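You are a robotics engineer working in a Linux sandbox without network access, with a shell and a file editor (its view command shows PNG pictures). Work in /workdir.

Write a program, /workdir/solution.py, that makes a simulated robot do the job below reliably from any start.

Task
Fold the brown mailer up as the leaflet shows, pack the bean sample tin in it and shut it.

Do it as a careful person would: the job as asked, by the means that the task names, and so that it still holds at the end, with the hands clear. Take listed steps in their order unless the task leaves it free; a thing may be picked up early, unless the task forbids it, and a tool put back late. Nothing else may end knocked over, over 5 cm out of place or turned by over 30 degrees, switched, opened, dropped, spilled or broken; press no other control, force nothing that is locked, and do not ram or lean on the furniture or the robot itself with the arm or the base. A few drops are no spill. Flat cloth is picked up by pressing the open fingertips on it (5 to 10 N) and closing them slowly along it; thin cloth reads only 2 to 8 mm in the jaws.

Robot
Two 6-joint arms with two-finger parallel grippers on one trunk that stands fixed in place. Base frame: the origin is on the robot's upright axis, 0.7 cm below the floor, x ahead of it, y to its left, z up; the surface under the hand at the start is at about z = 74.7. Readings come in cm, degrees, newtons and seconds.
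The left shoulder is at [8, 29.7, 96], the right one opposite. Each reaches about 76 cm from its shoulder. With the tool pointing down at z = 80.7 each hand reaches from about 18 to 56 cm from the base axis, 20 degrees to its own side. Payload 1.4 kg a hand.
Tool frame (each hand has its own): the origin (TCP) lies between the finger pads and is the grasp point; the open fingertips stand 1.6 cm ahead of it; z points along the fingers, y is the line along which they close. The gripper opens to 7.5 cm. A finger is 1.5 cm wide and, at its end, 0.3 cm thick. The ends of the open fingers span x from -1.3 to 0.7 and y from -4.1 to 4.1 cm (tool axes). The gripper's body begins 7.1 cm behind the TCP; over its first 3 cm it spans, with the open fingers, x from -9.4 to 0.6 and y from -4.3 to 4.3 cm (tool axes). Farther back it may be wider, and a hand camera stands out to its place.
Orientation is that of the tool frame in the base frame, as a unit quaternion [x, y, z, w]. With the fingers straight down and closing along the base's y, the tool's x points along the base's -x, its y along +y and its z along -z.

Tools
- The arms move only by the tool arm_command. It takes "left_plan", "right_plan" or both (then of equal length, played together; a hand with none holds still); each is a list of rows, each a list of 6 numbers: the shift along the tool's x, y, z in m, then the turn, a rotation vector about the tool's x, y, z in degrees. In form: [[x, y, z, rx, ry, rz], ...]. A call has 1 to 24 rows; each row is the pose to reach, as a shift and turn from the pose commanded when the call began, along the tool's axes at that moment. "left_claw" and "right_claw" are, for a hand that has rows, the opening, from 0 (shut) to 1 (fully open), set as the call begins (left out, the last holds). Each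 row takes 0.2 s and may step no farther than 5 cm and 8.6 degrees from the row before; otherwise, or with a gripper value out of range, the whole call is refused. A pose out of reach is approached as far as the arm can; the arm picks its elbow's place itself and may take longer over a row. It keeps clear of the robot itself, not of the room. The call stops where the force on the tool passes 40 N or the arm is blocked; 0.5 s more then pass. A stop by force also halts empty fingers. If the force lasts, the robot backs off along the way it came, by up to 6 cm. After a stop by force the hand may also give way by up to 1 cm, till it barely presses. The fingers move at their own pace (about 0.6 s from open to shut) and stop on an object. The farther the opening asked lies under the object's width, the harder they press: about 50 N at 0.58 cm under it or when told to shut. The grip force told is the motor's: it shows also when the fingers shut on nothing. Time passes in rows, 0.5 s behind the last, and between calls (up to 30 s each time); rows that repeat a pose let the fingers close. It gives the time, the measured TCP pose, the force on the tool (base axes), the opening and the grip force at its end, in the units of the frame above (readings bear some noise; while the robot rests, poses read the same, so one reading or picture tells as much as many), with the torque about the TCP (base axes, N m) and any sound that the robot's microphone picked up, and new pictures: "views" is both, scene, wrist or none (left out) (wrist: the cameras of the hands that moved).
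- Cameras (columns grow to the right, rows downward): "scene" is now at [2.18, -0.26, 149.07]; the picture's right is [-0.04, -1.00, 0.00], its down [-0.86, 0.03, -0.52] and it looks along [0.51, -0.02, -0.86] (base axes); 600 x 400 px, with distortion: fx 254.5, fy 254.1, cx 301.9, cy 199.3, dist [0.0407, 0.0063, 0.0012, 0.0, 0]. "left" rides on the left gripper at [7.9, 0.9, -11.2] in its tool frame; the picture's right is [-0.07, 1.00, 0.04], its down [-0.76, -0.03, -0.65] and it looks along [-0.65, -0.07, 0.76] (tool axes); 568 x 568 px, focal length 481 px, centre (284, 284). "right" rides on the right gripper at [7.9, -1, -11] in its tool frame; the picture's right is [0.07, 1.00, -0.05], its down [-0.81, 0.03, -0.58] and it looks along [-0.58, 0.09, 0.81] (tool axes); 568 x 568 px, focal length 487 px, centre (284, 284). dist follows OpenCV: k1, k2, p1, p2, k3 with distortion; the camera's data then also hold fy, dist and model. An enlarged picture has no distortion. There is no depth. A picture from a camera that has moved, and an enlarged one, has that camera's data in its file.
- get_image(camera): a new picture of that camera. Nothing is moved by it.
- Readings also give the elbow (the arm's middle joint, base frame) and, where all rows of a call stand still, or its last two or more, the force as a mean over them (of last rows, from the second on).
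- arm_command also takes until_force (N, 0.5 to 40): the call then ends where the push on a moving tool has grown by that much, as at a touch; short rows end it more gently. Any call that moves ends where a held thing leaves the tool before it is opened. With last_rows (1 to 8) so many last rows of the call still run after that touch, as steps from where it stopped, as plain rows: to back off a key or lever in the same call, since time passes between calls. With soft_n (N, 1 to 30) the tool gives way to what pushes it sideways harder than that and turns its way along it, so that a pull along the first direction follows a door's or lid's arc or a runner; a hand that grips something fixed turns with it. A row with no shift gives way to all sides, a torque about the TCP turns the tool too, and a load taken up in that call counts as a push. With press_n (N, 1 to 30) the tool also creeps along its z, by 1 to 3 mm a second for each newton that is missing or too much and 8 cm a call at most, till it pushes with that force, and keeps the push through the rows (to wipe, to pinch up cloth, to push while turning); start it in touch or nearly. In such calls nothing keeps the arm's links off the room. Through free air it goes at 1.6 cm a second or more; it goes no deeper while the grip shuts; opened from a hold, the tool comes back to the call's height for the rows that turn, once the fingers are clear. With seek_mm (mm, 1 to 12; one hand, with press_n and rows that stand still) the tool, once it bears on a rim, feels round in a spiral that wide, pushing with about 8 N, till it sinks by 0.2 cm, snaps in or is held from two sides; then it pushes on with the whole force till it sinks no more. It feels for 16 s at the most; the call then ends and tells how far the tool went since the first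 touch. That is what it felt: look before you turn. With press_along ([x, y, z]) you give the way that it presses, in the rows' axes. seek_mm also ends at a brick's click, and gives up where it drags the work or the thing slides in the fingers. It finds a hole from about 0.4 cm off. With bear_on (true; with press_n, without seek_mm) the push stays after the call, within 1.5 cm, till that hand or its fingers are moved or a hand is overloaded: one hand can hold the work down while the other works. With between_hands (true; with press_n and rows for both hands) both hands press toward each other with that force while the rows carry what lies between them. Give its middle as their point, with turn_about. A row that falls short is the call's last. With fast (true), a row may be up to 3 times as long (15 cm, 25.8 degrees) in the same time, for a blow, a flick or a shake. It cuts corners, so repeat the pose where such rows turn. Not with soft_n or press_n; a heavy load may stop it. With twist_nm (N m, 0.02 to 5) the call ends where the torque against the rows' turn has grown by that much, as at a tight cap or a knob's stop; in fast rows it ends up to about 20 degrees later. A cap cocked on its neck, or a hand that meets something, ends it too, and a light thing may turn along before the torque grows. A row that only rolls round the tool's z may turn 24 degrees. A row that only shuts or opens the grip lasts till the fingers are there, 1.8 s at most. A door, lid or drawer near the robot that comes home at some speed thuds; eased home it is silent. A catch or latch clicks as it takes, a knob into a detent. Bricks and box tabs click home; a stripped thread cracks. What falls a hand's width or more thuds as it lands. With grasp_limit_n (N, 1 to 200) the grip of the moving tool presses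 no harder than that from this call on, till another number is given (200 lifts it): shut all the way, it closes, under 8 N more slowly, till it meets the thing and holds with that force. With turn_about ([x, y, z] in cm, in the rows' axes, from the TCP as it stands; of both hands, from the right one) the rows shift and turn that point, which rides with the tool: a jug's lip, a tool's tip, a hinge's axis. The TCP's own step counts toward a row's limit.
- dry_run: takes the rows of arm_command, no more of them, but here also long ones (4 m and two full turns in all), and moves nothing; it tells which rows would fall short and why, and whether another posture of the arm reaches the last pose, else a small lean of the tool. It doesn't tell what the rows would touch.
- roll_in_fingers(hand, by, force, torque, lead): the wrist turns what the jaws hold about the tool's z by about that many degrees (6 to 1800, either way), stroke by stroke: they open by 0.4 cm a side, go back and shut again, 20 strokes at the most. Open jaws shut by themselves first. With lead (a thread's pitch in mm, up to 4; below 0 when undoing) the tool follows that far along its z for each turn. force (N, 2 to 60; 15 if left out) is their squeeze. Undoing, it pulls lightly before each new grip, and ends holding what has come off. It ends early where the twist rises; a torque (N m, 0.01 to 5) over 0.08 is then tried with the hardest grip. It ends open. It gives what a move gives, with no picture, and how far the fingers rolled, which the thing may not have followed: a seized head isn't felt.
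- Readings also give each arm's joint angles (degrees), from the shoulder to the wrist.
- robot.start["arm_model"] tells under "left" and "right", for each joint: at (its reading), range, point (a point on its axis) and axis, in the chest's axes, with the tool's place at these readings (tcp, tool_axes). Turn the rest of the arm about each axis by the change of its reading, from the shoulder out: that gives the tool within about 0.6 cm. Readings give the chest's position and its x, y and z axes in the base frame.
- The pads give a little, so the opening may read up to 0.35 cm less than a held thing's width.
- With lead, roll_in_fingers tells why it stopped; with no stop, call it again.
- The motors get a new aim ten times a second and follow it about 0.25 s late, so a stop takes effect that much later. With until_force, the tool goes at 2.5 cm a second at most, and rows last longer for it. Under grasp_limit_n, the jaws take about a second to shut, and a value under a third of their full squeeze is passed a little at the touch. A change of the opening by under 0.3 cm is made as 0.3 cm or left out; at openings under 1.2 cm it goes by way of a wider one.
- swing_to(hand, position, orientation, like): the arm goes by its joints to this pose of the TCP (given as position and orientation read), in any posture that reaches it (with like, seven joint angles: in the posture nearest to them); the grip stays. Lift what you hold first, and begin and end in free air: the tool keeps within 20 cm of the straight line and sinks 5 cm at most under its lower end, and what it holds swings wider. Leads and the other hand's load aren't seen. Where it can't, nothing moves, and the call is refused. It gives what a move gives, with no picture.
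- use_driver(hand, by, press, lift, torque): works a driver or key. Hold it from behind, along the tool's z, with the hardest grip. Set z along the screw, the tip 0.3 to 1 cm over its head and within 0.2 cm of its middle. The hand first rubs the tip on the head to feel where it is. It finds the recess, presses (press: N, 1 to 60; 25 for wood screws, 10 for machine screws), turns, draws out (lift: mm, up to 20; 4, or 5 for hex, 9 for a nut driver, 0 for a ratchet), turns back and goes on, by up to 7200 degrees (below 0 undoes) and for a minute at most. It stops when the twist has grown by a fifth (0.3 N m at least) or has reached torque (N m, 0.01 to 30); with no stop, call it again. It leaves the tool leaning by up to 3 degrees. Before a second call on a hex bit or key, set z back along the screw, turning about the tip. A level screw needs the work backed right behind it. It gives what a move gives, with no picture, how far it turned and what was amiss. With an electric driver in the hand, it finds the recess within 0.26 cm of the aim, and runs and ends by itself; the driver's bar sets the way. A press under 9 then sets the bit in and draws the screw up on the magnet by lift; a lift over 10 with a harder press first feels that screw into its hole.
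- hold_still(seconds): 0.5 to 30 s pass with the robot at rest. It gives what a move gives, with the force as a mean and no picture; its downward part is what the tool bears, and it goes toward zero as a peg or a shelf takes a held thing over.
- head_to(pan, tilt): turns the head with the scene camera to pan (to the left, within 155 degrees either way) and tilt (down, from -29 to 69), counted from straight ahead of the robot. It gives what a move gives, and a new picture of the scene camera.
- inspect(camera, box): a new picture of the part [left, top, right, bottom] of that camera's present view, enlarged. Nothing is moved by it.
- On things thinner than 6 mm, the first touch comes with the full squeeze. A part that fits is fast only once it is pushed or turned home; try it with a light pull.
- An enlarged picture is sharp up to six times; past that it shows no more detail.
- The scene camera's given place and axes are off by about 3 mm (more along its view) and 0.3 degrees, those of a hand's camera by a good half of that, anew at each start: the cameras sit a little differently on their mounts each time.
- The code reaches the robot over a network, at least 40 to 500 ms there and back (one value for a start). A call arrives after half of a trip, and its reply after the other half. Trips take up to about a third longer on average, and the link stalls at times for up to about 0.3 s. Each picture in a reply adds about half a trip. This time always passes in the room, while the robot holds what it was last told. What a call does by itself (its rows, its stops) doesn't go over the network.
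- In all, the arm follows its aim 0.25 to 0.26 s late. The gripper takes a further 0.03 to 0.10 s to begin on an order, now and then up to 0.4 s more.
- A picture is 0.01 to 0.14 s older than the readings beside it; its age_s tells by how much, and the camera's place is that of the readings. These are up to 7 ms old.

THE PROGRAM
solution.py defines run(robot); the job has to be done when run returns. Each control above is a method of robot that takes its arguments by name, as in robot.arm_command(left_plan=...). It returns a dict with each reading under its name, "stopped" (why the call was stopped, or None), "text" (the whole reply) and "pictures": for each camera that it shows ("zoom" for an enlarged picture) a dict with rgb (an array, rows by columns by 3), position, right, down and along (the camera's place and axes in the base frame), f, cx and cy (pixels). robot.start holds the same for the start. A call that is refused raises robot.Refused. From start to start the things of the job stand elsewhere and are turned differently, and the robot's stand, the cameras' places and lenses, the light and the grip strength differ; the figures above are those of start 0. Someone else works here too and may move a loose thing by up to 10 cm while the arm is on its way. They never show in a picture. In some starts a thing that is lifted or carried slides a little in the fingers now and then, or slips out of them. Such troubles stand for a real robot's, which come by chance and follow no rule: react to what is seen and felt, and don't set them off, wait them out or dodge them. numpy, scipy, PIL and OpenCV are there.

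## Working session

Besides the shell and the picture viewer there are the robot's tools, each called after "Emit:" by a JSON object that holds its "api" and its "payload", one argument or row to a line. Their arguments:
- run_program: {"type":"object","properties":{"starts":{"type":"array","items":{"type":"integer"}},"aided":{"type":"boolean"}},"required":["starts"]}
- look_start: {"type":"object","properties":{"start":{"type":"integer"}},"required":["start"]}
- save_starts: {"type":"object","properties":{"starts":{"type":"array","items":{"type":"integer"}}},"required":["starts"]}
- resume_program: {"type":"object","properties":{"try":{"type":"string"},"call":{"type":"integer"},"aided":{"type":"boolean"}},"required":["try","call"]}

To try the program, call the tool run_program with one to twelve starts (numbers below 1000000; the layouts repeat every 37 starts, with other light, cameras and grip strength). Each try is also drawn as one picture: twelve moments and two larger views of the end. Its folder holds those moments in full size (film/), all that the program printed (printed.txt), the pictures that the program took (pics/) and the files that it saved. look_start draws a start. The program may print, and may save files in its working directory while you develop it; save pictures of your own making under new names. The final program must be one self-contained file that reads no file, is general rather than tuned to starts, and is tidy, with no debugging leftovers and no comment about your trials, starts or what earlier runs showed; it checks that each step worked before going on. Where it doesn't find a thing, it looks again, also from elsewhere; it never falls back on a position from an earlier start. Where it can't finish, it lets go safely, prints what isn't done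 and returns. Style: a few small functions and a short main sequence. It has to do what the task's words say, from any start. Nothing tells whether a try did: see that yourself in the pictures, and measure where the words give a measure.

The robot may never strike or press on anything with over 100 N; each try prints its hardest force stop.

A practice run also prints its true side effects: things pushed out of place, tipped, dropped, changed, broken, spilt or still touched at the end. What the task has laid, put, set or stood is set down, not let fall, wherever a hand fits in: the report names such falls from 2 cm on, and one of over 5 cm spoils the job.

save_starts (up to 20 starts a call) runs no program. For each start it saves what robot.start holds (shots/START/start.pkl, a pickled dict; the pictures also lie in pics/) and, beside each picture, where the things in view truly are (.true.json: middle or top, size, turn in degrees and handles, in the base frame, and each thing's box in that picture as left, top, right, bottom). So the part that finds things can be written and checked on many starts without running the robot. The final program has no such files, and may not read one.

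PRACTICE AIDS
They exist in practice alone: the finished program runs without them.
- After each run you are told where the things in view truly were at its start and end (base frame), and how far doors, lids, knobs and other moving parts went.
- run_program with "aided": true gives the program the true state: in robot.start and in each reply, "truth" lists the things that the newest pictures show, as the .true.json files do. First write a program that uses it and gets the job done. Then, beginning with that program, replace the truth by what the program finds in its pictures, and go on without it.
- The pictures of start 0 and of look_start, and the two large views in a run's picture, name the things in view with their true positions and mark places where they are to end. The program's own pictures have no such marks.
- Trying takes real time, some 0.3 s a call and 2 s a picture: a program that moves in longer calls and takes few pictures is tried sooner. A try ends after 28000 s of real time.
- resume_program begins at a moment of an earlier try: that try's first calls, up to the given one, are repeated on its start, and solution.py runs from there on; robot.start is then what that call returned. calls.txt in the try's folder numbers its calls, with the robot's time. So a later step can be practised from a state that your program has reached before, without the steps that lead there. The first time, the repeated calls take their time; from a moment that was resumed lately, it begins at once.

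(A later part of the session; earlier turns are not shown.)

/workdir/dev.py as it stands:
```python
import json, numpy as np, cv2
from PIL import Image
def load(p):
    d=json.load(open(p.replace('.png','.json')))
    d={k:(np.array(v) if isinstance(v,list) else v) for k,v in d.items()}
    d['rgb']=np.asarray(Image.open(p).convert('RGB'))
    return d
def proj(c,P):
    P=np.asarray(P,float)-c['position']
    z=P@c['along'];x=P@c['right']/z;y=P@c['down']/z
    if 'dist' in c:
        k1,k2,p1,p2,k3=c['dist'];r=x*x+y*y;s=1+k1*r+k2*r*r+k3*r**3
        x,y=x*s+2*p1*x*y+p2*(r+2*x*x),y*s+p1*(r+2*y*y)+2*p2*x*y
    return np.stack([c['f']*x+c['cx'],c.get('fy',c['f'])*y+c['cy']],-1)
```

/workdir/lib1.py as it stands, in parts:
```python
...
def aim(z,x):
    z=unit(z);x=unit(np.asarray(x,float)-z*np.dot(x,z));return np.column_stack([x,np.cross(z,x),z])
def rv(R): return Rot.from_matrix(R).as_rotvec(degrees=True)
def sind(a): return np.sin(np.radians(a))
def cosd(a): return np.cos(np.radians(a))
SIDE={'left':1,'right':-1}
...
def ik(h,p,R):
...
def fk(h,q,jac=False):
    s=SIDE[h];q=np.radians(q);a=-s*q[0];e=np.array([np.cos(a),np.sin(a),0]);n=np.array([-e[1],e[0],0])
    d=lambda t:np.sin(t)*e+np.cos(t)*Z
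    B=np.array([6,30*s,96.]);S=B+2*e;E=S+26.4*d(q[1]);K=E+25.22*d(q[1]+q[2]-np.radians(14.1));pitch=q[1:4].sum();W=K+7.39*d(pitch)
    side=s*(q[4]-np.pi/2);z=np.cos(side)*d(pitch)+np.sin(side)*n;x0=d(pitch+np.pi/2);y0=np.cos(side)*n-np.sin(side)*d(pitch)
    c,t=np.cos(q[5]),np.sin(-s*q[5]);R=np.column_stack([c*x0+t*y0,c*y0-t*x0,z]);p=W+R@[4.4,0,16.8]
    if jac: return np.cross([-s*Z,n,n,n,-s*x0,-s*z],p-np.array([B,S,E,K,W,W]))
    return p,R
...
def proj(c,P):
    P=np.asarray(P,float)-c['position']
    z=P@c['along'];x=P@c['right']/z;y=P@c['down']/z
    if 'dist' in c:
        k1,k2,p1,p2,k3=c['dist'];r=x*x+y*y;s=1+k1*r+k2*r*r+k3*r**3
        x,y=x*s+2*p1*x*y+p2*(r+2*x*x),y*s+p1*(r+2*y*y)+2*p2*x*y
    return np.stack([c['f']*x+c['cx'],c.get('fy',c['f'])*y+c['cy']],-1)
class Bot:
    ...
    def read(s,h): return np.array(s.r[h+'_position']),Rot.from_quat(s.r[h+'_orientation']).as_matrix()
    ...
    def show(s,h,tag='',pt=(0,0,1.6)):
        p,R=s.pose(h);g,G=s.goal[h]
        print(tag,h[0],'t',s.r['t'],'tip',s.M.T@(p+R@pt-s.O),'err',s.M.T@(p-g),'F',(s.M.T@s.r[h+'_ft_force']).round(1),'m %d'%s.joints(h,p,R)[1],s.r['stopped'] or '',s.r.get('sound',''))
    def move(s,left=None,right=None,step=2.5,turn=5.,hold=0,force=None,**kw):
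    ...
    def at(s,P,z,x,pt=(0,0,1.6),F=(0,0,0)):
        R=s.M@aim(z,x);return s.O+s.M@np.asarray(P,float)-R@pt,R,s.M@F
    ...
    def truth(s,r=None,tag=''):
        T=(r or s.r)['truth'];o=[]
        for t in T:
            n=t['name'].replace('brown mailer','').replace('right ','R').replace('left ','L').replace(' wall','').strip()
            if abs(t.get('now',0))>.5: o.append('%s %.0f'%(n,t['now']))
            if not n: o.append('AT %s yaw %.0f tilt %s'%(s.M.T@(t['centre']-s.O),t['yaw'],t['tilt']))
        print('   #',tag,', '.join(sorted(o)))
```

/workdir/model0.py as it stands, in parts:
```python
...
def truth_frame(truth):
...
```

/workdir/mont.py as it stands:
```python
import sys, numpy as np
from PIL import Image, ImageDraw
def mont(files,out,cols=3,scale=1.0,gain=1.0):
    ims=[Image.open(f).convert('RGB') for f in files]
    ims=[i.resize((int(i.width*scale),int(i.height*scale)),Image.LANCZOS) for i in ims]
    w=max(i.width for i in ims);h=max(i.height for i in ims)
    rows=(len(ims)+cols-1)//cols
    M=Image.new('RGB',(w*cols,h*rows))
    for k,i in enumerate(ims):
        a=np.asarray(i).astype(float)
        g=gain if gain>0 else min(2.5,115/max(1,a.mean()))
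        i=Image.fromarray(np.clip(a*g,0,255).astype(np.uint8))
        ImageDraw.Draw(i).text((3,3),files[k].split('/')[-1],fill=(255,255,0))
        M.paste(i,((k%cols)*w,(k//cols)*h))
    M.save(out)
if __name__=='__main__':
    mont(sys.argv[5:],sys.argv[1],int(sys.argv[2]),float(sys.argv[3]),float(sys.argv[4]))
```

```bash
cd /workdir; d=$(ls -d runs/* | tail -1); head -c -1990 $d/printed.txt | sed 's/AT.*tilt 0//'; python3 mont.py /tmp/a.png 5 .55 0 $(ls $d/pics/*right.png | tail -10)
```

```text
 r t 11.0 tip [23.64  0.14 -0.15] err [-0.15  0.15 -0.15] F [12.2  2.7  6.2] m 52  
0 r t 12.2 tip [23.68  0.02 -0.05] err [-0.16  0.03 -0.09] F [ 9.  -3.4 -0.9] m 51  
   #  
2 r t 13.5 tip [23.69  0.01  0.01] err [-0.16  0.03 -0.26] F [ 9.1 -2.2 -3.2] m 51  
   #  
8 r t 15.2 tip [23.68  0.02  0.26] err [-0.1   0.01 -0.67] F [10.  -0.3 -4.6] m 51  
   #  , Router 1
15 r t 17.1 tip [23.6   0.01  1.19] err [-0.04  0.02 -0.53] F [10.  -1.  -2.9] m 48  
   #  , Rinner 4, Router 2, Rwall top 4
25 r t 19.2 tip [23.29  0.01  2.2 ] err [ 0.01  0.02 -0.59] F [10.2 -0.3 -1.5] m 47  
   #  , Rinner 10, Rwall top 10
35 r t 21.3 tip [22.93  0.04  3.04] err [ 0.2   0.05 -0.72] F [ 8.5 -0.8 -1.6] m 46  
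   #  , Rinner 14, Rwall top 14
45 r t 23.6 tip [22.61  0.04  3.61] err [ 0.54  0.04 -1.06] F [ 8.3 -0.8 -0.1] m 46  
   #  , Rinner 19, Rwall top 15
60 r t 26.5 tip [22.15  0.1   4.2 ] err [ 1.33  0.1  -1.56] F [ 7.5 -0.6 -0.1] m 44  
   #  , Rinner 25, Rwall top 16
 r t 31.0 tip [22.79  0.13 -0.09] err [-0.93  0.12 -0.05] F [10.4  5.2  0.3] m 48  
0 r t 32.6 tip [22.81  0.07 -0.02] err [-0.96  0.07 -0.03] F [ 5.5  0.2 -2.4] m 48  
   #  , Rinner 10, Rwall top 4
2 r t 34.3 tip [22.78  0.03  0.17] err [-0.98  0.02 -0.06] F [ 5.7 -0.3 -2.9] m 47  
   #  , Rinner 11, Rwall top 5
8 r t 36.1 tip [22.52  0.02  0.9 ] err [-1.14  0.02  0.02] F [ 4.6 -0.9 -3.8] m 46  
   #  , Rinner 14, Rwall top 8
15 r t 38.0 tip [22.34 -0.    1.47] err [-1.17 -0.   -0.17] F [ 3.7  0.5 -2.2] m 45  
   #  , Rinner 16, Router 1, Rwall top 10
25 r t 40.0 tip [21.96 -0.04  2.37] err [-1.17 -0.03 -0.32] F [ 4.4  1.7 -2.5] m 44  
   #  , Rinner 19, Router 3, Rwall top 12
35 r t 41.9 tip [21.57 -0.08  2.98] err [-1.04 -0.06 -0.7 ] F [ 4.3  1.6 -3. ] m 44  
   #  , Rinner 21, Router 5, Rwall top 14
45 r t 44.0 tip [21.4  -0.13  3.36] err [-0.57 -0.1  -1.21] F [ 3.8  1.9 -3.7] m 43  
   #  , Rinner 21, Router 6, Rwall top 14
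60 r t 46.5 tip [21.06 -0.15  3.89] err [ 0.26 -0.14 -1.79] F [ 4.4  2.5 -1.6] m 43  
   #  , Rinner 22, Router 9, Rwall top 14
75 r t 49.7 tip [20.92 -0.21  3.89] err [ 1.52 -0.2  -2.52] F [ 4.8  3.9 -1.1] m 44  
   #  , Rinner 23, Router 8, Rwall top 16
 r t 54.2 tip [22.46 -0.26 -0.07] err [-1.29 -0.26 -0.06] F [ 6.5  4.2 -0.9] m 38  
0 r t 56.1 tip [22.36 -0.42  0.17] err [-1.4  -0.38  0.14] F [ 1.1 -4.8  0.8] m 37  
   #  , Rinner 11, Rwall top 5
2 r t 58.0 tip [22.33 -0.36  0.31] err [-1.43 -0.33  0.06] F [ 2.  -2.4 -1.8] m 37  
   #  , Rinner 11, Rwall top 5
8 r t 60.2 tip [22.22 -0.37  0.78] err [-1.45 -0.31 -0.14] F [ 2.3  0.4 -3.3] m 36  
   #  AT [-0.11  0.04  0.17] yaw -
```

View /tmp/a.png

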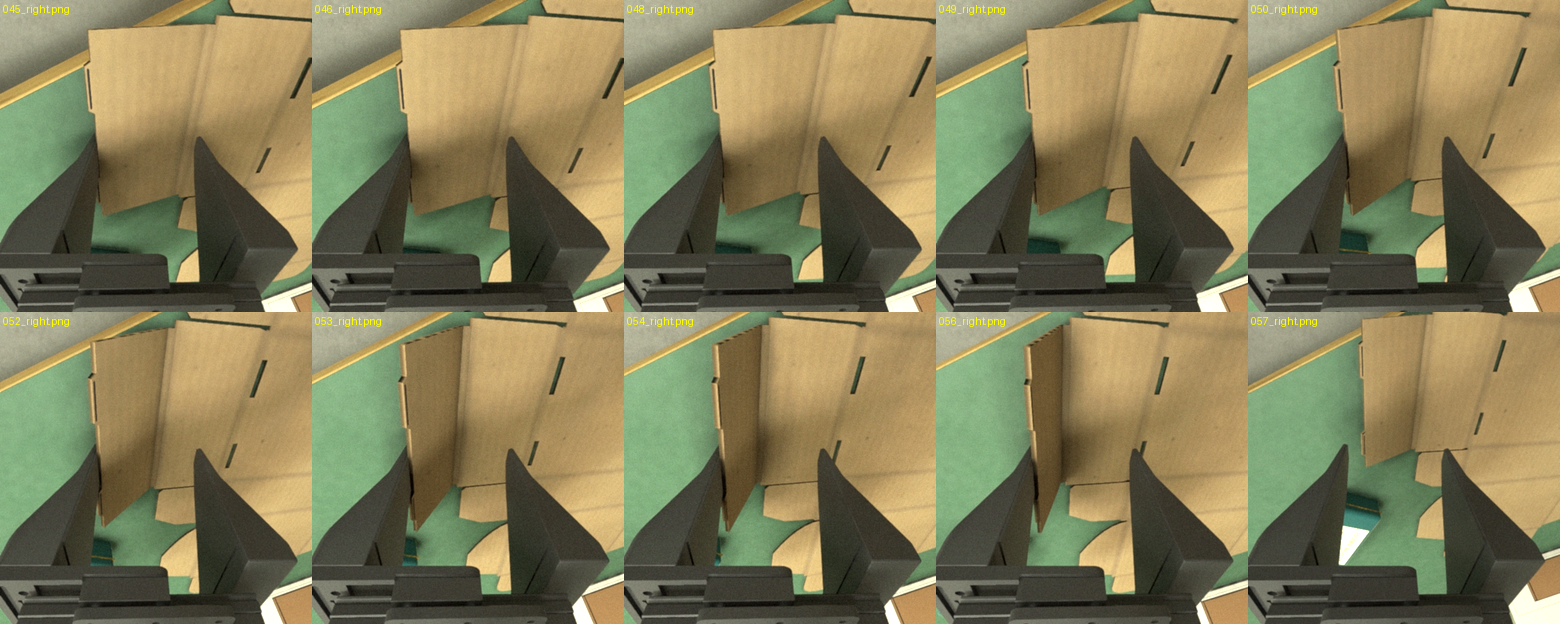

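```bash
cd /workdir
cat > e4.py <<'E'
def tipdir(n,tilt): return -sind(tilt)*np.array(n)-cosd(tilt)*Z
def pry(b,h,H,n,L,x,tilt=12,top=50):
    H=np.array(H,float);n=np.array(n,float);z=tipdir(n,tilt);pt=np.array([0,0,1.6])-.2*aim(z,x).T@n
    b.move(**{h:b.at(H+n*(L+1.5)+3*Z,z,x,pt),h+'_claw':0})
    b.move(**{h:[b.at(H+n*(L+1),z,x,pt),b.at(H+n*(L+1),z,x,pt,-5*Z),b.at(H+n*L,z,x,pt,-5*Z-5*n),b.at(H+n*L,z,x,pt,-6*Z-12*n)]},step=.7);b.show(h,'butt',pt)
    w=[]
    for a in np.r_[0,2,np.arange(5,top+1,3)]:
        r=n*cosd(a)+Z*sind(a);t=Z*cosd(a)-n*sind(a)
        w.append(b.at(H+L*r,z,x,pt,-12*r+t*np.interp(a,[0,2,15,30],[-4,-3,0,2])))
    b.move(**{h:w},views='wrist');b.show(h,'pry',pt);b.truth()
    b.move(**{h:b.at(H+n*(L+2)+Z*(L*sind(top)+1),z,x,pt)},views='wrist');b.truth(tag='released')
def sweep(b,h,H,n,L,x,tops):
    H=np.array(H,float);n=np.array(n,float);a0=8
    for top in tops:
        P=lambda a,r,off:H+r*(n*cosd(a)+Z*sind(a))-off*(Z*cosd(a)-n*sind(a))+.15*Z
        z=lambda a:tipdir(n,np.interp(a,[0,90,130],[25,25,0]))
        b.move(**{h:[b.at(H+n*(L+2)+9*Z,z(0),x),b.at(H+n*(L+2)+.6*Z,z(0),x)]})
        b.move(**{h:[b.at(P(a,L-1.3,.3),z(a),x,F=2*(Z*cosd(a)-n*sind(a))*(a>25)) for a in np.arange(a0,top+1,(top-a0)/15)]},views='wrist',step=1);b.show(h,top);b.truth()
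        b.move(**{h:[b.at(P(a,L-1.3,.3),z(a),x) for a in np.linspace(top,top*.4,6)]+[b.at(P(top*.4,L+2,1),z(0),x)]},views='wrist');b.truth(tag='released')
def run(robot):
    b=Bot(robot);b.O,b.M=truth_frame(robot.start['truth']);b.off={'left':np.array([0,0,-.4]),'right':np.array([.1,-.3,-.15])}
    b.cam=robot.head_to(pan=0,tilt=62)['pictures']['scene']
    zl=[.6,0,-1];xl=[-.6,-1,0]
    b.move(left=b.at([-2,6,4],zl,xl),left_claw=0)
    b.move(left=[b.at([-2,6,.3],zl,xl),b.at([-2,6,.3],zl,xl,F=[0,0,-25])],step=1)
    pry(b,'right',[10.5,8.8,0],X,6.15,[0,-1,0])
    sweep(b,'right',[10.5,9.3,0],X,6.15,[0,-1,0],(90,120,150,178))
    b.move(right=b.at([14,0,10],-Z,[0,-1,0]))
    pry(b,'right',[2.5,-6.65,0],-Y,6.25,[1,0,0])
    sweep(b,'right',[3,-6.65,0],-Y,6.25,[1,0,0],(90,120,150,178))
E
cat lib1.py model0.py e4.py > solution.py
```

```text
(no output)
```

Emit:
{"api": "run_program", "payload": {
  "starts": [3],
  "aided": true
}}

```text
start 3: the program ran to its end; ended at 119 s after 38 calls; force stops 0; side effects: roast box is still touched; picture: runs/010_start3/film.png
truly, at the start (base frame, cm): brown mailer middle [37.5, -1.5, 75.0], turned -86.0 degrees; bean sample tin middle [57.6, -26.7, 76.5], turned -24.0 degrees; brown mailer inside top [37.9, -1.5, 75.1], turned -86.0 degrees; brown mailer right inner wall middle [38.9, -22.4, 75.0], turned to 0.0 degrees (shut 90.0, open 0.0); brown mailer right wall top middle [38.6, -18.9, 75.0], turned to 0.0 degrees (shut 90.0, open 0.0); brown mailer right outer wall middle [38.4, -15.5, 75.0], turned to 0.0 degrees (shut 90.0, open 0.0); brown mailer right front ear middle [28.7, -15.6, 75.0], turned to -0.0 degrees (shut 90.0, open 0.0); brown mailer left front ear middle [26.9, 11.3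, 75.0], turned to -0.0 degrees (shut 90.0, open 0.0); brown mailer front wall middle [27.7, -2.2, 75.0], turned to 0.0 degrees (shut 90.0, open 0.0); brown mailer right back ear middle [48.0, -14.3, 75.0], turned to 0.0 degrees (shut 90.0, open 0.0); brown mailer left outer wall middle [36.5, 12.5, 75.0], turned to 0.0 degrees (shut 90.0, open 0.0); brown mailer left wall top middle [36.3, 15.9, 75.0], turned to 0.0 degrees (shut 90.0, open 0.0); brown mailer left inner wall middle [36.1, 19.4, 75.0], turned to 0.0 degrees (shut 90.0, open 0.0); brown mailer left back ear middle [46.2, 12.6, 75.0], turned to 0.0 degrees (shut 90.0, open 0.0); brown mailer back wall middle [47.3, -0.8, 75.0], turned to -0.0 degrees (shut 90.0, open 0.0); brown mailer right lid wing middle [57.8, -12.2, 75.0], turned to 0.0 degrees (shut 90.0, open 0.0)
truly, at the end (base frame, cm): brown mailer middle [38.5, -1.3, 75.0], turned -83.0 degrees; bean sample tin middle [57.6, -26.7, 76.5], turned -24.0 degrees; brown mailer inside top [38.9, -1.2, 75.1], turned -83.0 degrees; brown mailer back wall middle [48.2, 0.0, 75.0], turned to 0.0 degrees (shut 90.0, open 0.0); brown mailer left back ear middle [46.3, 13.3, 75.0], turned to 0.1 degrees (shut 90.0, open 0.0); brown mailer left outer wall middle [36.7, 12.6, 75.0], turned to 0.0 degrees (shut 90.0, open 0.0); brown mailer front wall middle [28.8, -2.5, 75.0], turned to 0.1 degrees (shut 90.0, open 0.0); brown mailer lid middle [57.8, 1.2, 75.0], turned to -0.0 degrees (shut 90.0, open 0.0); brown mailer right back ear middle [49.4, -10.3, 78.0], turned to 92.0 degrees (shut 90.0, open 0.0); brown mailer right outer wall middle [40.2, -15.1, 75.0], turned to 0.0 degrees (shut 90.0, open 0.0); brown mailer left wall top middle [36.2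, 16.1, 75.0], turned to -0.0 degrees (shut 90.0, open 0.0); brown mailer right front ear middle [30.6, -15.9, 75.0], turned to 0.0 degrees (shut 90.0, open 0.0); brown mailer left lid wing middle [56.4, 13.2, 75.0], turned to 0.0 degrees (shut 90.0, open 0.0); brown mailer right wall top middle [40.7, -18.6, 75.0], turned to 0.0 degrees (shut 90.0, open 0.0); brown mailer left front ear middle [27.2, 10.9, 75.0], turned to -0.0 degrees (shut 90.0, open 0.0); brown mailer left inner wall middle [35.8, 19.5, 75.0], turned to 0.0 degrees (shut 90.0, open 0.0)
truly, parts that move: brown mailer right inner wall turns from 90 (shut) to 0 (open) degrees: 0 at the start, 0 to 0 on the way, -0 at the end; brown mailer right wall top turns from 90 (shut) to 0 (open) degrees: 0 at the start, 0 to 0 on the way, 0 at the end; brown mailer right outer wall turns from 90 (shut) to 0 (open) degrees: 0 at the start, 0 to 0 on the way, 0 at the end; brown mailer right front ear turns from 90 (shut) to 0 (open) degrees: -0 at the start, -0 to -0 on the way, 0 at the end; brown mailer left front ear turns from 90 (shut) to 0 (open) degrees: -0 at the start, -0 to -0 on the way, -0 at the end; brown mailer front wall turns from 90 (shut) to 0 (open) degrees: 0 at the start, 0 to 0.1 on the way, 0.1 at the end; brown mailer right back ear turns from 90 (shut) to 0 (open) degrees: 0 at the start, 0 to 172 on the way, 92 at the end; brown mailer left outer wall turns from 90 (shut) to 0 (open) degrees: 0 at the start, 0 to 0 on the way, 0 at the end
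ilt 0, Rback ear 52
   # released AT [-0.11  0.04  0.17] yaw -86 tilt 0, Rback ear 23
90 r t 24.6 tip [10.46  9.49  4.98] err [-0.33  0.18 -0.03] F [ 3.1 -8.8  0.3] m 29  
   #  AT [-0.11  0.04  0.17] yaw -86 tilt 0, Rback ear 91
   # released AT [-0.11  0.04  0.17] yaw -86 tilt 0, Rback ear 45
120 r t 34.2 tip [7.23 9.46 4.44] err [-1.04  0.14 -0.07] F [  3.4 -10.7   1. ] m 17  
   #  AT [-0.11  0.04  0.17] yaw -86 tilt 0, Rback ear 127
   # released AT [-0.11  0.04  0.17] yaw -86 tilt 0, Rback ear 64
150 r t 45.2 tip [5.48 9.95 2.37] err [-0.91  0.62 -0.46] F [  5.7 -11.4   0.8] m 9  
   #  AT [-0.11  0.04  0.17] yaw -86 tilt 0, Rback ear 155
   # released AT [-0.11  0.04  0.17] yaw -86 tilt 0, Rback ear 81
178 r t 56.2 tip [5.19 9.33 0.77] err [-0.44  0.03  0.15] F [0.7 0.1 4.6] m 9  
   #  AT [-0.11  0.04  0.17] yaw -86 tilt 0, Rback ear 172
   # released AT [-0.11  0.04  0.17] yaw -86 tilt 0, Rback ear 92
butt r t 69.0 tip [  3.12 -12.74   0.16] err [0.59 0.18 0.17] F [-0.7 -8.8  3.6] m 53  
pry r t 73.4 tip [ 1.76 -6.51  5.09] err [-0.7   3.94  0.21] F [ 1.  -0.9 -3.2] m 59  
   #  AT [-0.24  1.05  0.17] yaw -83 tilt 0, Rback ear 92
   # released AT [-0.24  1.05  0.17] yaw -83 tilt 0, Rback ear 92
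  >> right hand out of reach, approached as far as the arm can: row 5 (row 5: the arm would meet the robot's body; short by 1.3 cm and 0.0 degrees)
90 r t 82.2 tip [ 2.85 -5.67 11.14] err [-0.14  1.23  6.01] F [ 5.3 -3.5 -1.4] m 55  
   #  AT [-0.14  1.04  0.17] yaw -83 tilt 0, Rback ear 92
   # released AT [-0.14  1.04  0.17] yaw -83 tilt 0, Rback ear 92
120 r t 92.5 tip [ 2.98 -2.91 10.06] err [-0.    1.46  5.47] F [ 3.3 -4.7 -0.7] m 38  
   #  AT [-0.14  1.04  0.17] yaw -83 tilt 0, Rback ear 92
   # released AT [-0.14  1.04  0.17] yaw -83 tilt 0, Rback ear 92
150 r t 105.0 tip [ 3.15 -1.39  8.13] err [0.16 1.09 5.25] F [ 2.8 -3.7  1.8] m 32  
   #  AT [-0.14  1.04  0.17] yaw -83 tilt 0, Rback ear 92
   # released AT [-0.14  1.04  0.17] yaw -83 tilt 0, Rback ear 92
  >> right hand out of reach, approached as far as the arm can: row 1 (row 1: the arm would meet the other arm; short by 0.8 cm and 0.0 degrees)
178 r t 117.4 tip [ 3.12 -1.26  7.54] err [0.13 0.41 6.92] F [ 4.  -5.7  0.7] m 33  
   #  AT [-0.14  1.04  0.17] yaw -83 tilt 0, Rback ear 92
  >> right hand out of reach, approached as far as the arm can: row 3 (row 3: the arm would meet the other arm; short by 0.4 cm and 0.0 degrees)
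   # released AT [-0.14  1.04  0.17] yaw -83 tilt 0, Rback ear 92
```

```bash
cd /workdir; d=$(ls -d runs/* | tail -1); head -c -1990 $d/printed.txt ; python3 mont.py /tmp/a.png 5 .5 0 $(ls $d/pics/*right.png | tail -20)
```

```text
butt r t 11.8 tip [16.07  8.86 -0.16] err [-0.56  0.05 -0.17] F [12.2 -2.5  6.4] m 34  
pry r t 16.2 tip [13.77  8.86  4.89] err [-0.66  0.06  0.17] F [ 8.3 -1.5  4.8] m 28  
   #  AT [-0.11  0.04  0.17] yaw -86 tilt 0, Rback ear 52
   # released AT [-0.11  0.04  0.17] yaw -86 tilt 0, Rback ear 23
90 r t 24.6 tip [10.46  9.49  4.98] err [-0.33  0.18 -0.03] F [ 3.1 -8.8  0.3] m 29  
   #  AT [-0.11  0.04  0.17] yaw -86 tilt 0, Rback ear 91
   # released AT [-0.11  0.04  0.17] yaw -86 tilt 0, Rback ear 45
120 r t 34.2 tip [7.23 9.46 4.44] err [-1.04  0.14 -0.07] F [  3.4 -10.7   1. ] m 17  
   #  AT [-0.11  0.04  0.17] yaw -86 tilt 0, Rback ear 127
   # released AT [-0.11  0.04  0.17] yaw -86 tilt 0, Rback ear 64
15
```

View /tmp/a.png

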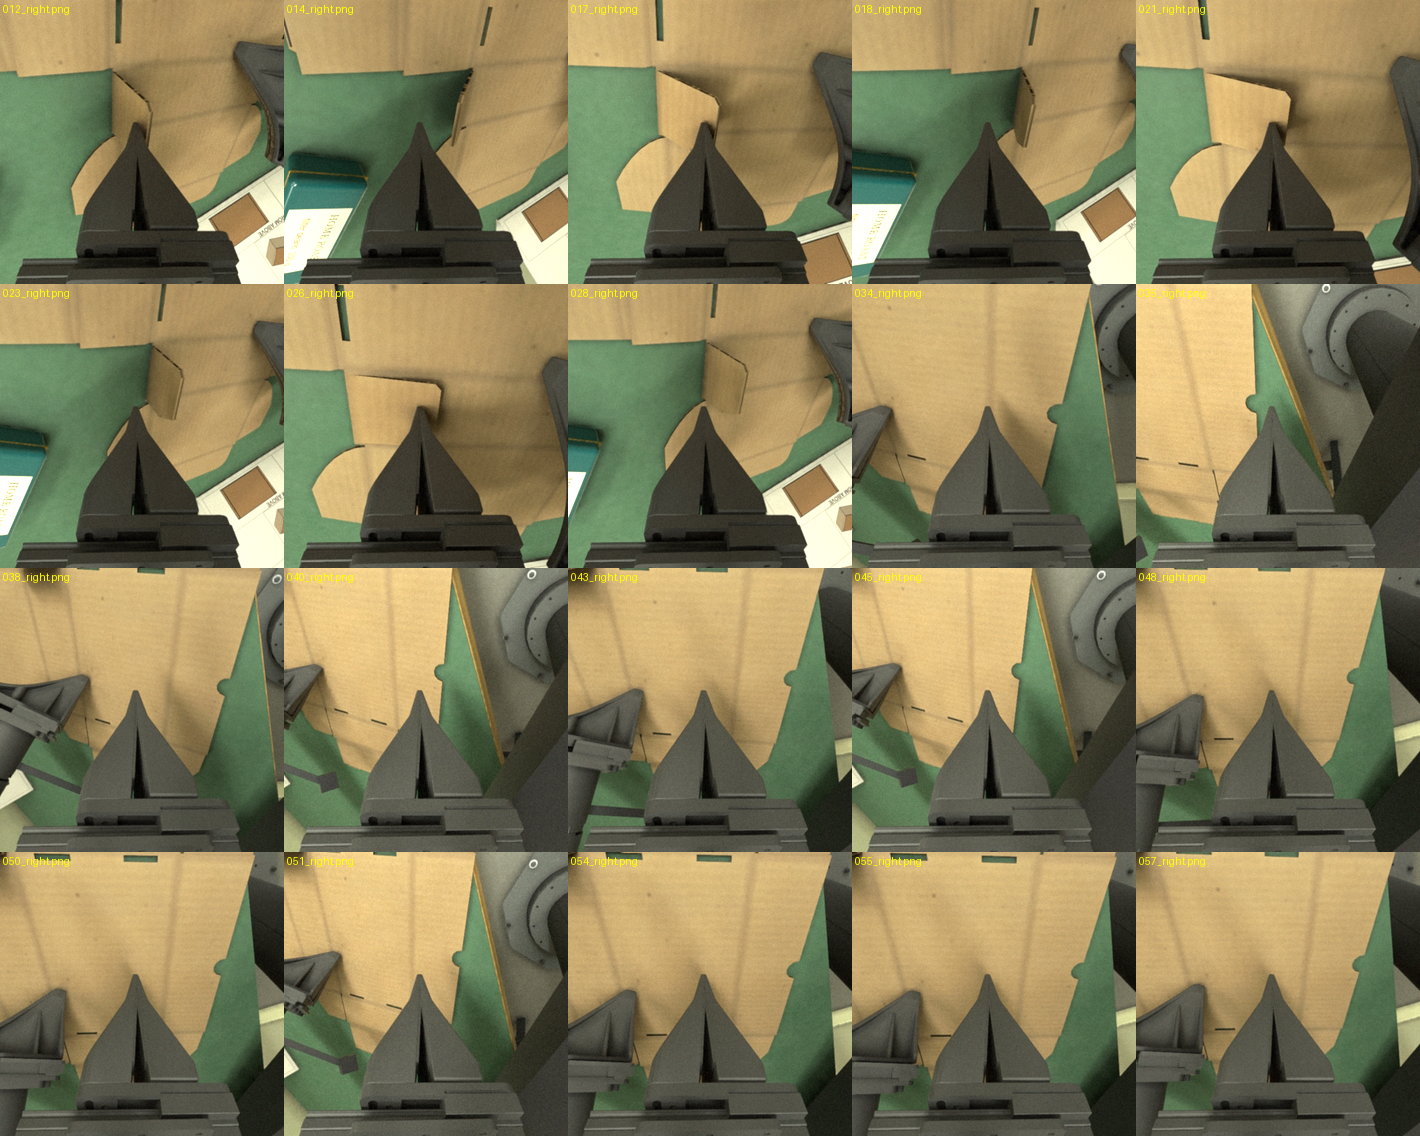

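```bash
cd /workdir
cat > /tmp/fit.py <<'E'
import sys;sys.path.insert(0,'/workdir')
exec(open('lib1.py').read())
from scipy.optimize import least_squares
D=pickle.load(open('/tmp/pnp.pkl','rb'))
for f in sorted({d[0] for d in D}):
  for h in SIDE:
    d=[x for x in D if x[0]==f and x[1]==h and np.abs(x[4][:3]).max()<1.55 and x[6][2]<.35]
    Q=[ik(h,x[2],x[3])[0] for x in d];E=[np.clip((q-ik(h,*x[7])[0])/[.3,1.4,1,1.3,1,1],-1,1) for q,x in zip(Q,d)]
    def res(t,use):
        t=t*use;o=[]
        for q,e,x in zip(Q,E,d):
            p,R=fk(h,q+t[:6]+t[12:18]*e+t[18:24]*(q-np.mean(Q,0))/50)
            p=p+R@t[6:9]+t[24:27];R=R@Rot.from_rotvec(t[9:12],degrees=True).as_matrix()
            o.append(np.r_[p-x[2]-x[4][:3],(rv(R@x[3].T)-x[4][3:])*.25])
        return np.array(o)
    for name,use in (('off+mount',[1]*12+[0]*15),('+backlash',[1]*18+[0]*9),('+gain',[1]*12+[0]*6+[1]*6+[0]*3),('+shift',[1]*12+[0]*12+[1]*3),('all',[1]*27)):
        s=least_squares(lambda t:np.r_[res(t,np.array(use)).ravel(),t*np.r_[[.05]*6,[.4]*6,[.1]*12,[.2]*3]],np.zeros(27),loss='soft_l1',f_scale=.15)
        print(f[5:16],h[0],name.ljust(9),np.sqrt((res(s.x,np.array(use))**2).mean(0)),s.x[:6].round(1),s.x[12:18] if name=='all' else '',s.x[18:].round(1) if name=='all' else '')
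E
python3 /tmp/fit.py
```

```text
005_start18 l off+mount [0.16 0.22 0.22 0.09 0.11 0.11] [ 0.2  0.9 -0.7  0.2  1.9 -1.3]  
005_start18 l +backlash [0.09 0.17 0.2  0.08 0.09 0.08] [ 0.3  1.  -1.2  0.8  2.  -1.1]  
005_start18 l +gain     [0.13 0.16 0.17 0.1  0.09 0.08] [ 0.2  1.2 -0.9  0.3  1.8 -1.2]  
005_start18 l +shift    [0.13 0.16 0.17 0.09 0.11 0.1 ] [ 0.5 -0.8  0.9  0.4  1.9 -0.9]  
005_start18 l all       [0.07 0.1  0.18 0.08 0.08 0.06] [ 0.6  0.4 -0.6  1.   1.9 -0.8] [0.2  0.11 0.04 0.33 0.13 0.23] [-0.6 -0.6 -0.2 -0.4  0.1 -0.1  0.3  0.1 -0.4]
005_start18 r off+mount [0.21 0.23 0.2  0.17 0.19 0.13] [ 1.5 -2.2  4.1 -5.1  0.9 -0.7]  
005_start18 r +backlash [0.19 0.24 0.17 0.16 0.14 0.11] [ 1.5 -2.3  4.  -5.1  0.9 -0.9]  
005_start18 r +gain     [0.16 0.18 0.23 0.18 0.15 0.13] [ 1.5 -2.3  4.4 -5.5  0.8 -0.7]  
005_start18 r +shift    [0.11 0.16 0.19 0.12 0.14 0.12] [-0.1 -1.3  1.3 -3.7  0.5 -2.2]  
005_start18 r all       [0.07 0.07 0.18 0.1  0.1  0.12] [ 0.1 -1.3  0.8 -3.5  0.4 -2.3] [ 0.13  0.06 -0.    0.32  0.3   0.5 ] [-0.7 -0.3 -0.5 -0.3 -0.7  0.2 -1.5  0.2 -0.8]
005_start3/ l off+mount [0.15 0.15 0.16 0.13 0.12 0.12] [-0.6 -0.2  1.5 -1.5 -1.7 -1.3]  
005_start3/ l +backlash [0.07 0.11 0.15 0.06 0.1  0.04] [-0.8 -0.1  1.4 -1.6 -1.7 -1.2]  
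005_start3/ l +gain     [0.13 0.12 0.15 0.09 0.08 0.09] [-0.6 -0.3  1.7 -1.6 -1.5 -1.2]  
005_start3/ l +shift    [0.14 0.14 0.15 0.13 0.11 0.12] [-0.2  0.2  0.9 -1.4 -1.7 -0.8]  
005_start3/ l all       [0.05 0.06 0.14 0.06 0.06 0.04] [-0.5  0.4  0.4 -1.3 -1.6 -0.9] [ 0.27 -0.04  0.    0.37  0.42  0.62] [-0.9 -0.1 -0.4 -0.6 -0.1 -0.1 -0.1  0.4 -0.1]
005_start3/ r off+mount [0.14 0.28 0.19 0.11 0.15 0.18] [-0.9  1.1 -0.6  1.  -0.2 -1.7]  
005_start3/ r +backlash [0.08 0.2  0.18 0.08 0.1  0.13] [-0.8  0.9 -0.7  1.5  0.1 -1.8]  
005_start3/ r +gain     [0.15 0.2  0.17 0.1  0.13 0.16] [-0.8  1.  -0.8  1.3 -0.  -1.8]  
005_start3/ r +shift    [0.14 0.17 0.2  0.11 0.15 0.18] [-0.  -0.   2.9 -1.2 -0.2 -1. ]  
005_start3/ r all       [0.1  0.14 0.15 0.1  0.09 0.13] [ 0.1 -0.   1.2  0.6  0.  -1. ] [0.22 0.13 0.06 0.32 0.4  0.48] [-0.3  0.4 -0.5 -0.8 -0.  -0.   0.9 -0.1  0.1]
```

```bash
cd /workdir
cat > /tmp/r.py <<'E'
import sys;sys.path.insert(0,'/workdir')
exec(open('lib1.py').read());exec(open('model0.py').read())
import json
rng=np.random.default_rng(0)
for s in range(20):
    d=pickle.load(open(f'shots/{s}/start.pkl','rb'));t=json.load(open(f'shots/{s}/pics/000_scene.true.json'))['things']
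    O,M=truth_frame(t);o=[]
    for k in ('scene','left'):
        c=d['pictures'][k];im=cv2.blur(c['rgb'].astype(np.float32),(3,3))+2;a=np.log(im[...,0]/im[...,1]);bb=np.log(im[...,2]/im[...,1])
        tb=(a<-.15)&(im[...,1]>50);cd=(a>.08)&(bb<-.2)&(im[...,0]>70)
        if k=='scene':
            p=proj(c,O+np.c_[rng.uniform(-10,10,500),rng.uniform(-10,25,500),np.zeros(500)]@M.T).astype(int);m=np.zeros_like(cd);m[p[:,1],p[:,0]]=1;cd&=m
        o+=[np.array([np.median(a[m]),np.median(bb[m]),np.median(im[...,1][m])/100]) for m in (tb,cd) if m.any()]
    print(s,*o,np.round(d['left_position']),np.round(d['right_position']))
E
python3 /tmp/r.py
```

```text
0 [-0.3  -0.28  0.82] [ 0.18 -0.29  0.9 ] [-0.22 -0.3   0.86] [ 0.23 -0.3   0.97] [31. 25. 98.] [27. -5. 96.]
1 [-0.27 -0.21  0.99] [ 0.22 -0.33  1.09] [-0.18 -0.17  1.32] [ 0.22 -0.29  1.2 ] [32. 24. 98.] [27. -4. 94.]
2 [-0.28 -0.36  1.53] [ 0.13 -0.48  1.69] [-0.21 -0.23  1.5 ] [ 0.15 -0.35  1.6 ] [28. 38. 99.] [27.  3. 95.]
3 [-0.19 -0.38  0.81] [ 0.27 -0.46  1.05] [-0.22 -0.22  0.94] [ 0.28 -0.33  1.01] [ 27.   5. 100.] [ 37. -27.  96.]
4 [-0.19 -0.21  1.22] [ 0.19 -0.4   1.36] [-0.26 -0.24  1.19] [ 0.19 -0.49  1.28] [36. 16. 94.] [ 28. -44. 101.]
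5 [-0.16 -0.47  0.85] [ 0.26 -0.39  1.05] [-0.18 -0.36  0.89] [ 0.27 -0.4   1.13] [ 29.  18. 102.] [ 27. -45.  97.]
6 [-0.3  -0.32  1.11] [ 0.11 -0.32  1.62] [-0.26 -0.28  1.25] [ 0.17 -0.33  1.59] [31. 10. 94.] [ 34. -20.  94.]
7 [-0.24 -0.31  1.19] [ 0.2  -0.36  1.29] [-0.2  -0.33  1.23] [ 0.2  -0.33  1.53] [36. 27. 94.] [ 29. -41.  98.]
8 [-0.31 -0.38  0.94] [ 0.29 -0.45  1.25] [-0.16 -0.31  1.09] [ 0.22 -0.31  1.17] [ 26.   9. 101.] [ 24. -49.  98.]
9 [-0.2  -0.22  1.01] [ 0.29 -0.24  1.48] [-0.33 -0.26  0.94] [ 0.13 -0.28  1.2 ] [30. 26. 99.] [ 38. -44.  94.]
10 [-0.25 -0.29  0.86] [ 0.28 -0.39  1.21] [-0.19 -0.17  1.1 ] [ 0.24 -0.34  1.3 ] [ 33.  23. 101.] [ 27.  -8. 102.]
11 [-0.16 -0.34  0.78] [ 0.25 -0.39  1.06] [-0.16 -0.31  0.94] [ 0.2  -0.33  1.15] [38. 28. 95.] [26. -5. 95.]
12 [-0.2  -0.33  1.15] [ 0.24 -0.43  1.4 ] [-0.39 -0.45  1.18] [ 0.15 -0.57  1.43] [32. 11. 94.] [ 32. -24.  98.]
13 [-0.19 -0.15  0.74] [ 0.26 -0.31  0.95] [-0.16 -0.28  0.76] [ 0.28 -0.4   1.  ] [ 31.  12. 101.] [ 26. -46.  98.]
14 [-0.26 -0.34  0.79] [ 0.15 -0.48  1.12] [-0.16 -0.3   0.71] [ 0.21 -0.42  0.97] [34. 21. 96.] [ 32. -11.  96.]
15 [-0.26 -0.23  1.11] [ 0.2  -0.32  1.23] [-0.22 -0.31  1.26] [ 0.2  -0.3   1.35] [34. 21. 96.] [ 28. -42.  95.]
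16 [-0.21 -0.25  0.89] [ 0.2  -0.33  1.07] [-0.16 -0.2   0.93] [ 0.24 -0.28  1.11] [ 25.  31. 101.] [ 39. -40.  94.]
17 [-0.16 -0.4   0.79] [ 0.26 -0.35  1.04] [-0.22 -0.37  1.03] [ 0.18 -0.38  1.18] [38. 28. 95.] [ 26.  -8. 100.]
18 [-0.18 -0.21  1.31] [ 0.21 -0.31  1.42] [-0.21 -0.27  1.07] [ 0.17 -0.35  1.37] [33. 22. 95.] [ 28. -45. 101.]
19 [-0.16 -0.35  1.15] [ 0.23 -0.3   1.37] [-0.26 -0.06  1.  ] [ 0.32 -0.3   1.28] [ 30.  29. 101.] [27. -1. 96.]
```

```bash
cd /workdir; cat > /tmp/r.py <<'E'
import sys;sys.path.insert(0,'/workdir')
exec(open('lib1.py').read())
from dev import load
from PIL import Image
ims=[]
d=pickle.load(open(f'shots/2/start.pkl','rb'));S=6
y,x=np.meshgrid(np.arange(55*S,-45*S,-1)/S,np.arange(25*S,-20*S,-1)/S)
for s in (2,10):
    c=pickle.load(open(f'shots/{s}/start.pkl','rb'))['pictures']['scene']
    p=(proj(c,np.stack([x,y,x*0+89.3],-1))-.5).astype(np.float32);im=cv2.remap(c['rgb'],p[...,0],p[...,1],cv2.INTER_CUBIC);im[30::60,::4]=255;im[::4,30::60]=255;ims.append(im)
top=np.hstack(ims);ims=[]
S=16
for n,P,q,ax in ((5,[35.62,-3.8,111.83],[0.641, 0.307, -0.297, 0.638],1),(13,[35.52,-3.98,111.73],[0.243, 0.67, -0.658, 0.244],0)):
    c=load(f'runs/004_start3/pics/{n:03d}_zoom.png');R=Rot.from_quat(q).as_matrix()
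    z,a=np.meshgrid(np.arange(-32*S,5.5*S)/S,np.arange(-16*S,12*S)/S)
    p=(proj(c,P+z[...,None]*R[:,2]+a[...,None]*R[:,ax])-.5).astype(np.float32);im=cv2.remap(c['rgb'],p[...,0],p[...,1],cv2.INTER_CUBIC);im[::32,::4]=255;im[::4,::32]=255;im[16*S]=255;im[:,32*S]=255;ims.append(im)
Image.fromarray(np.vstack([top,np.hstack(ims)])).save('/tmp/a.png')
E
python3 /tmp/r.py
```

```text
(no output)
```

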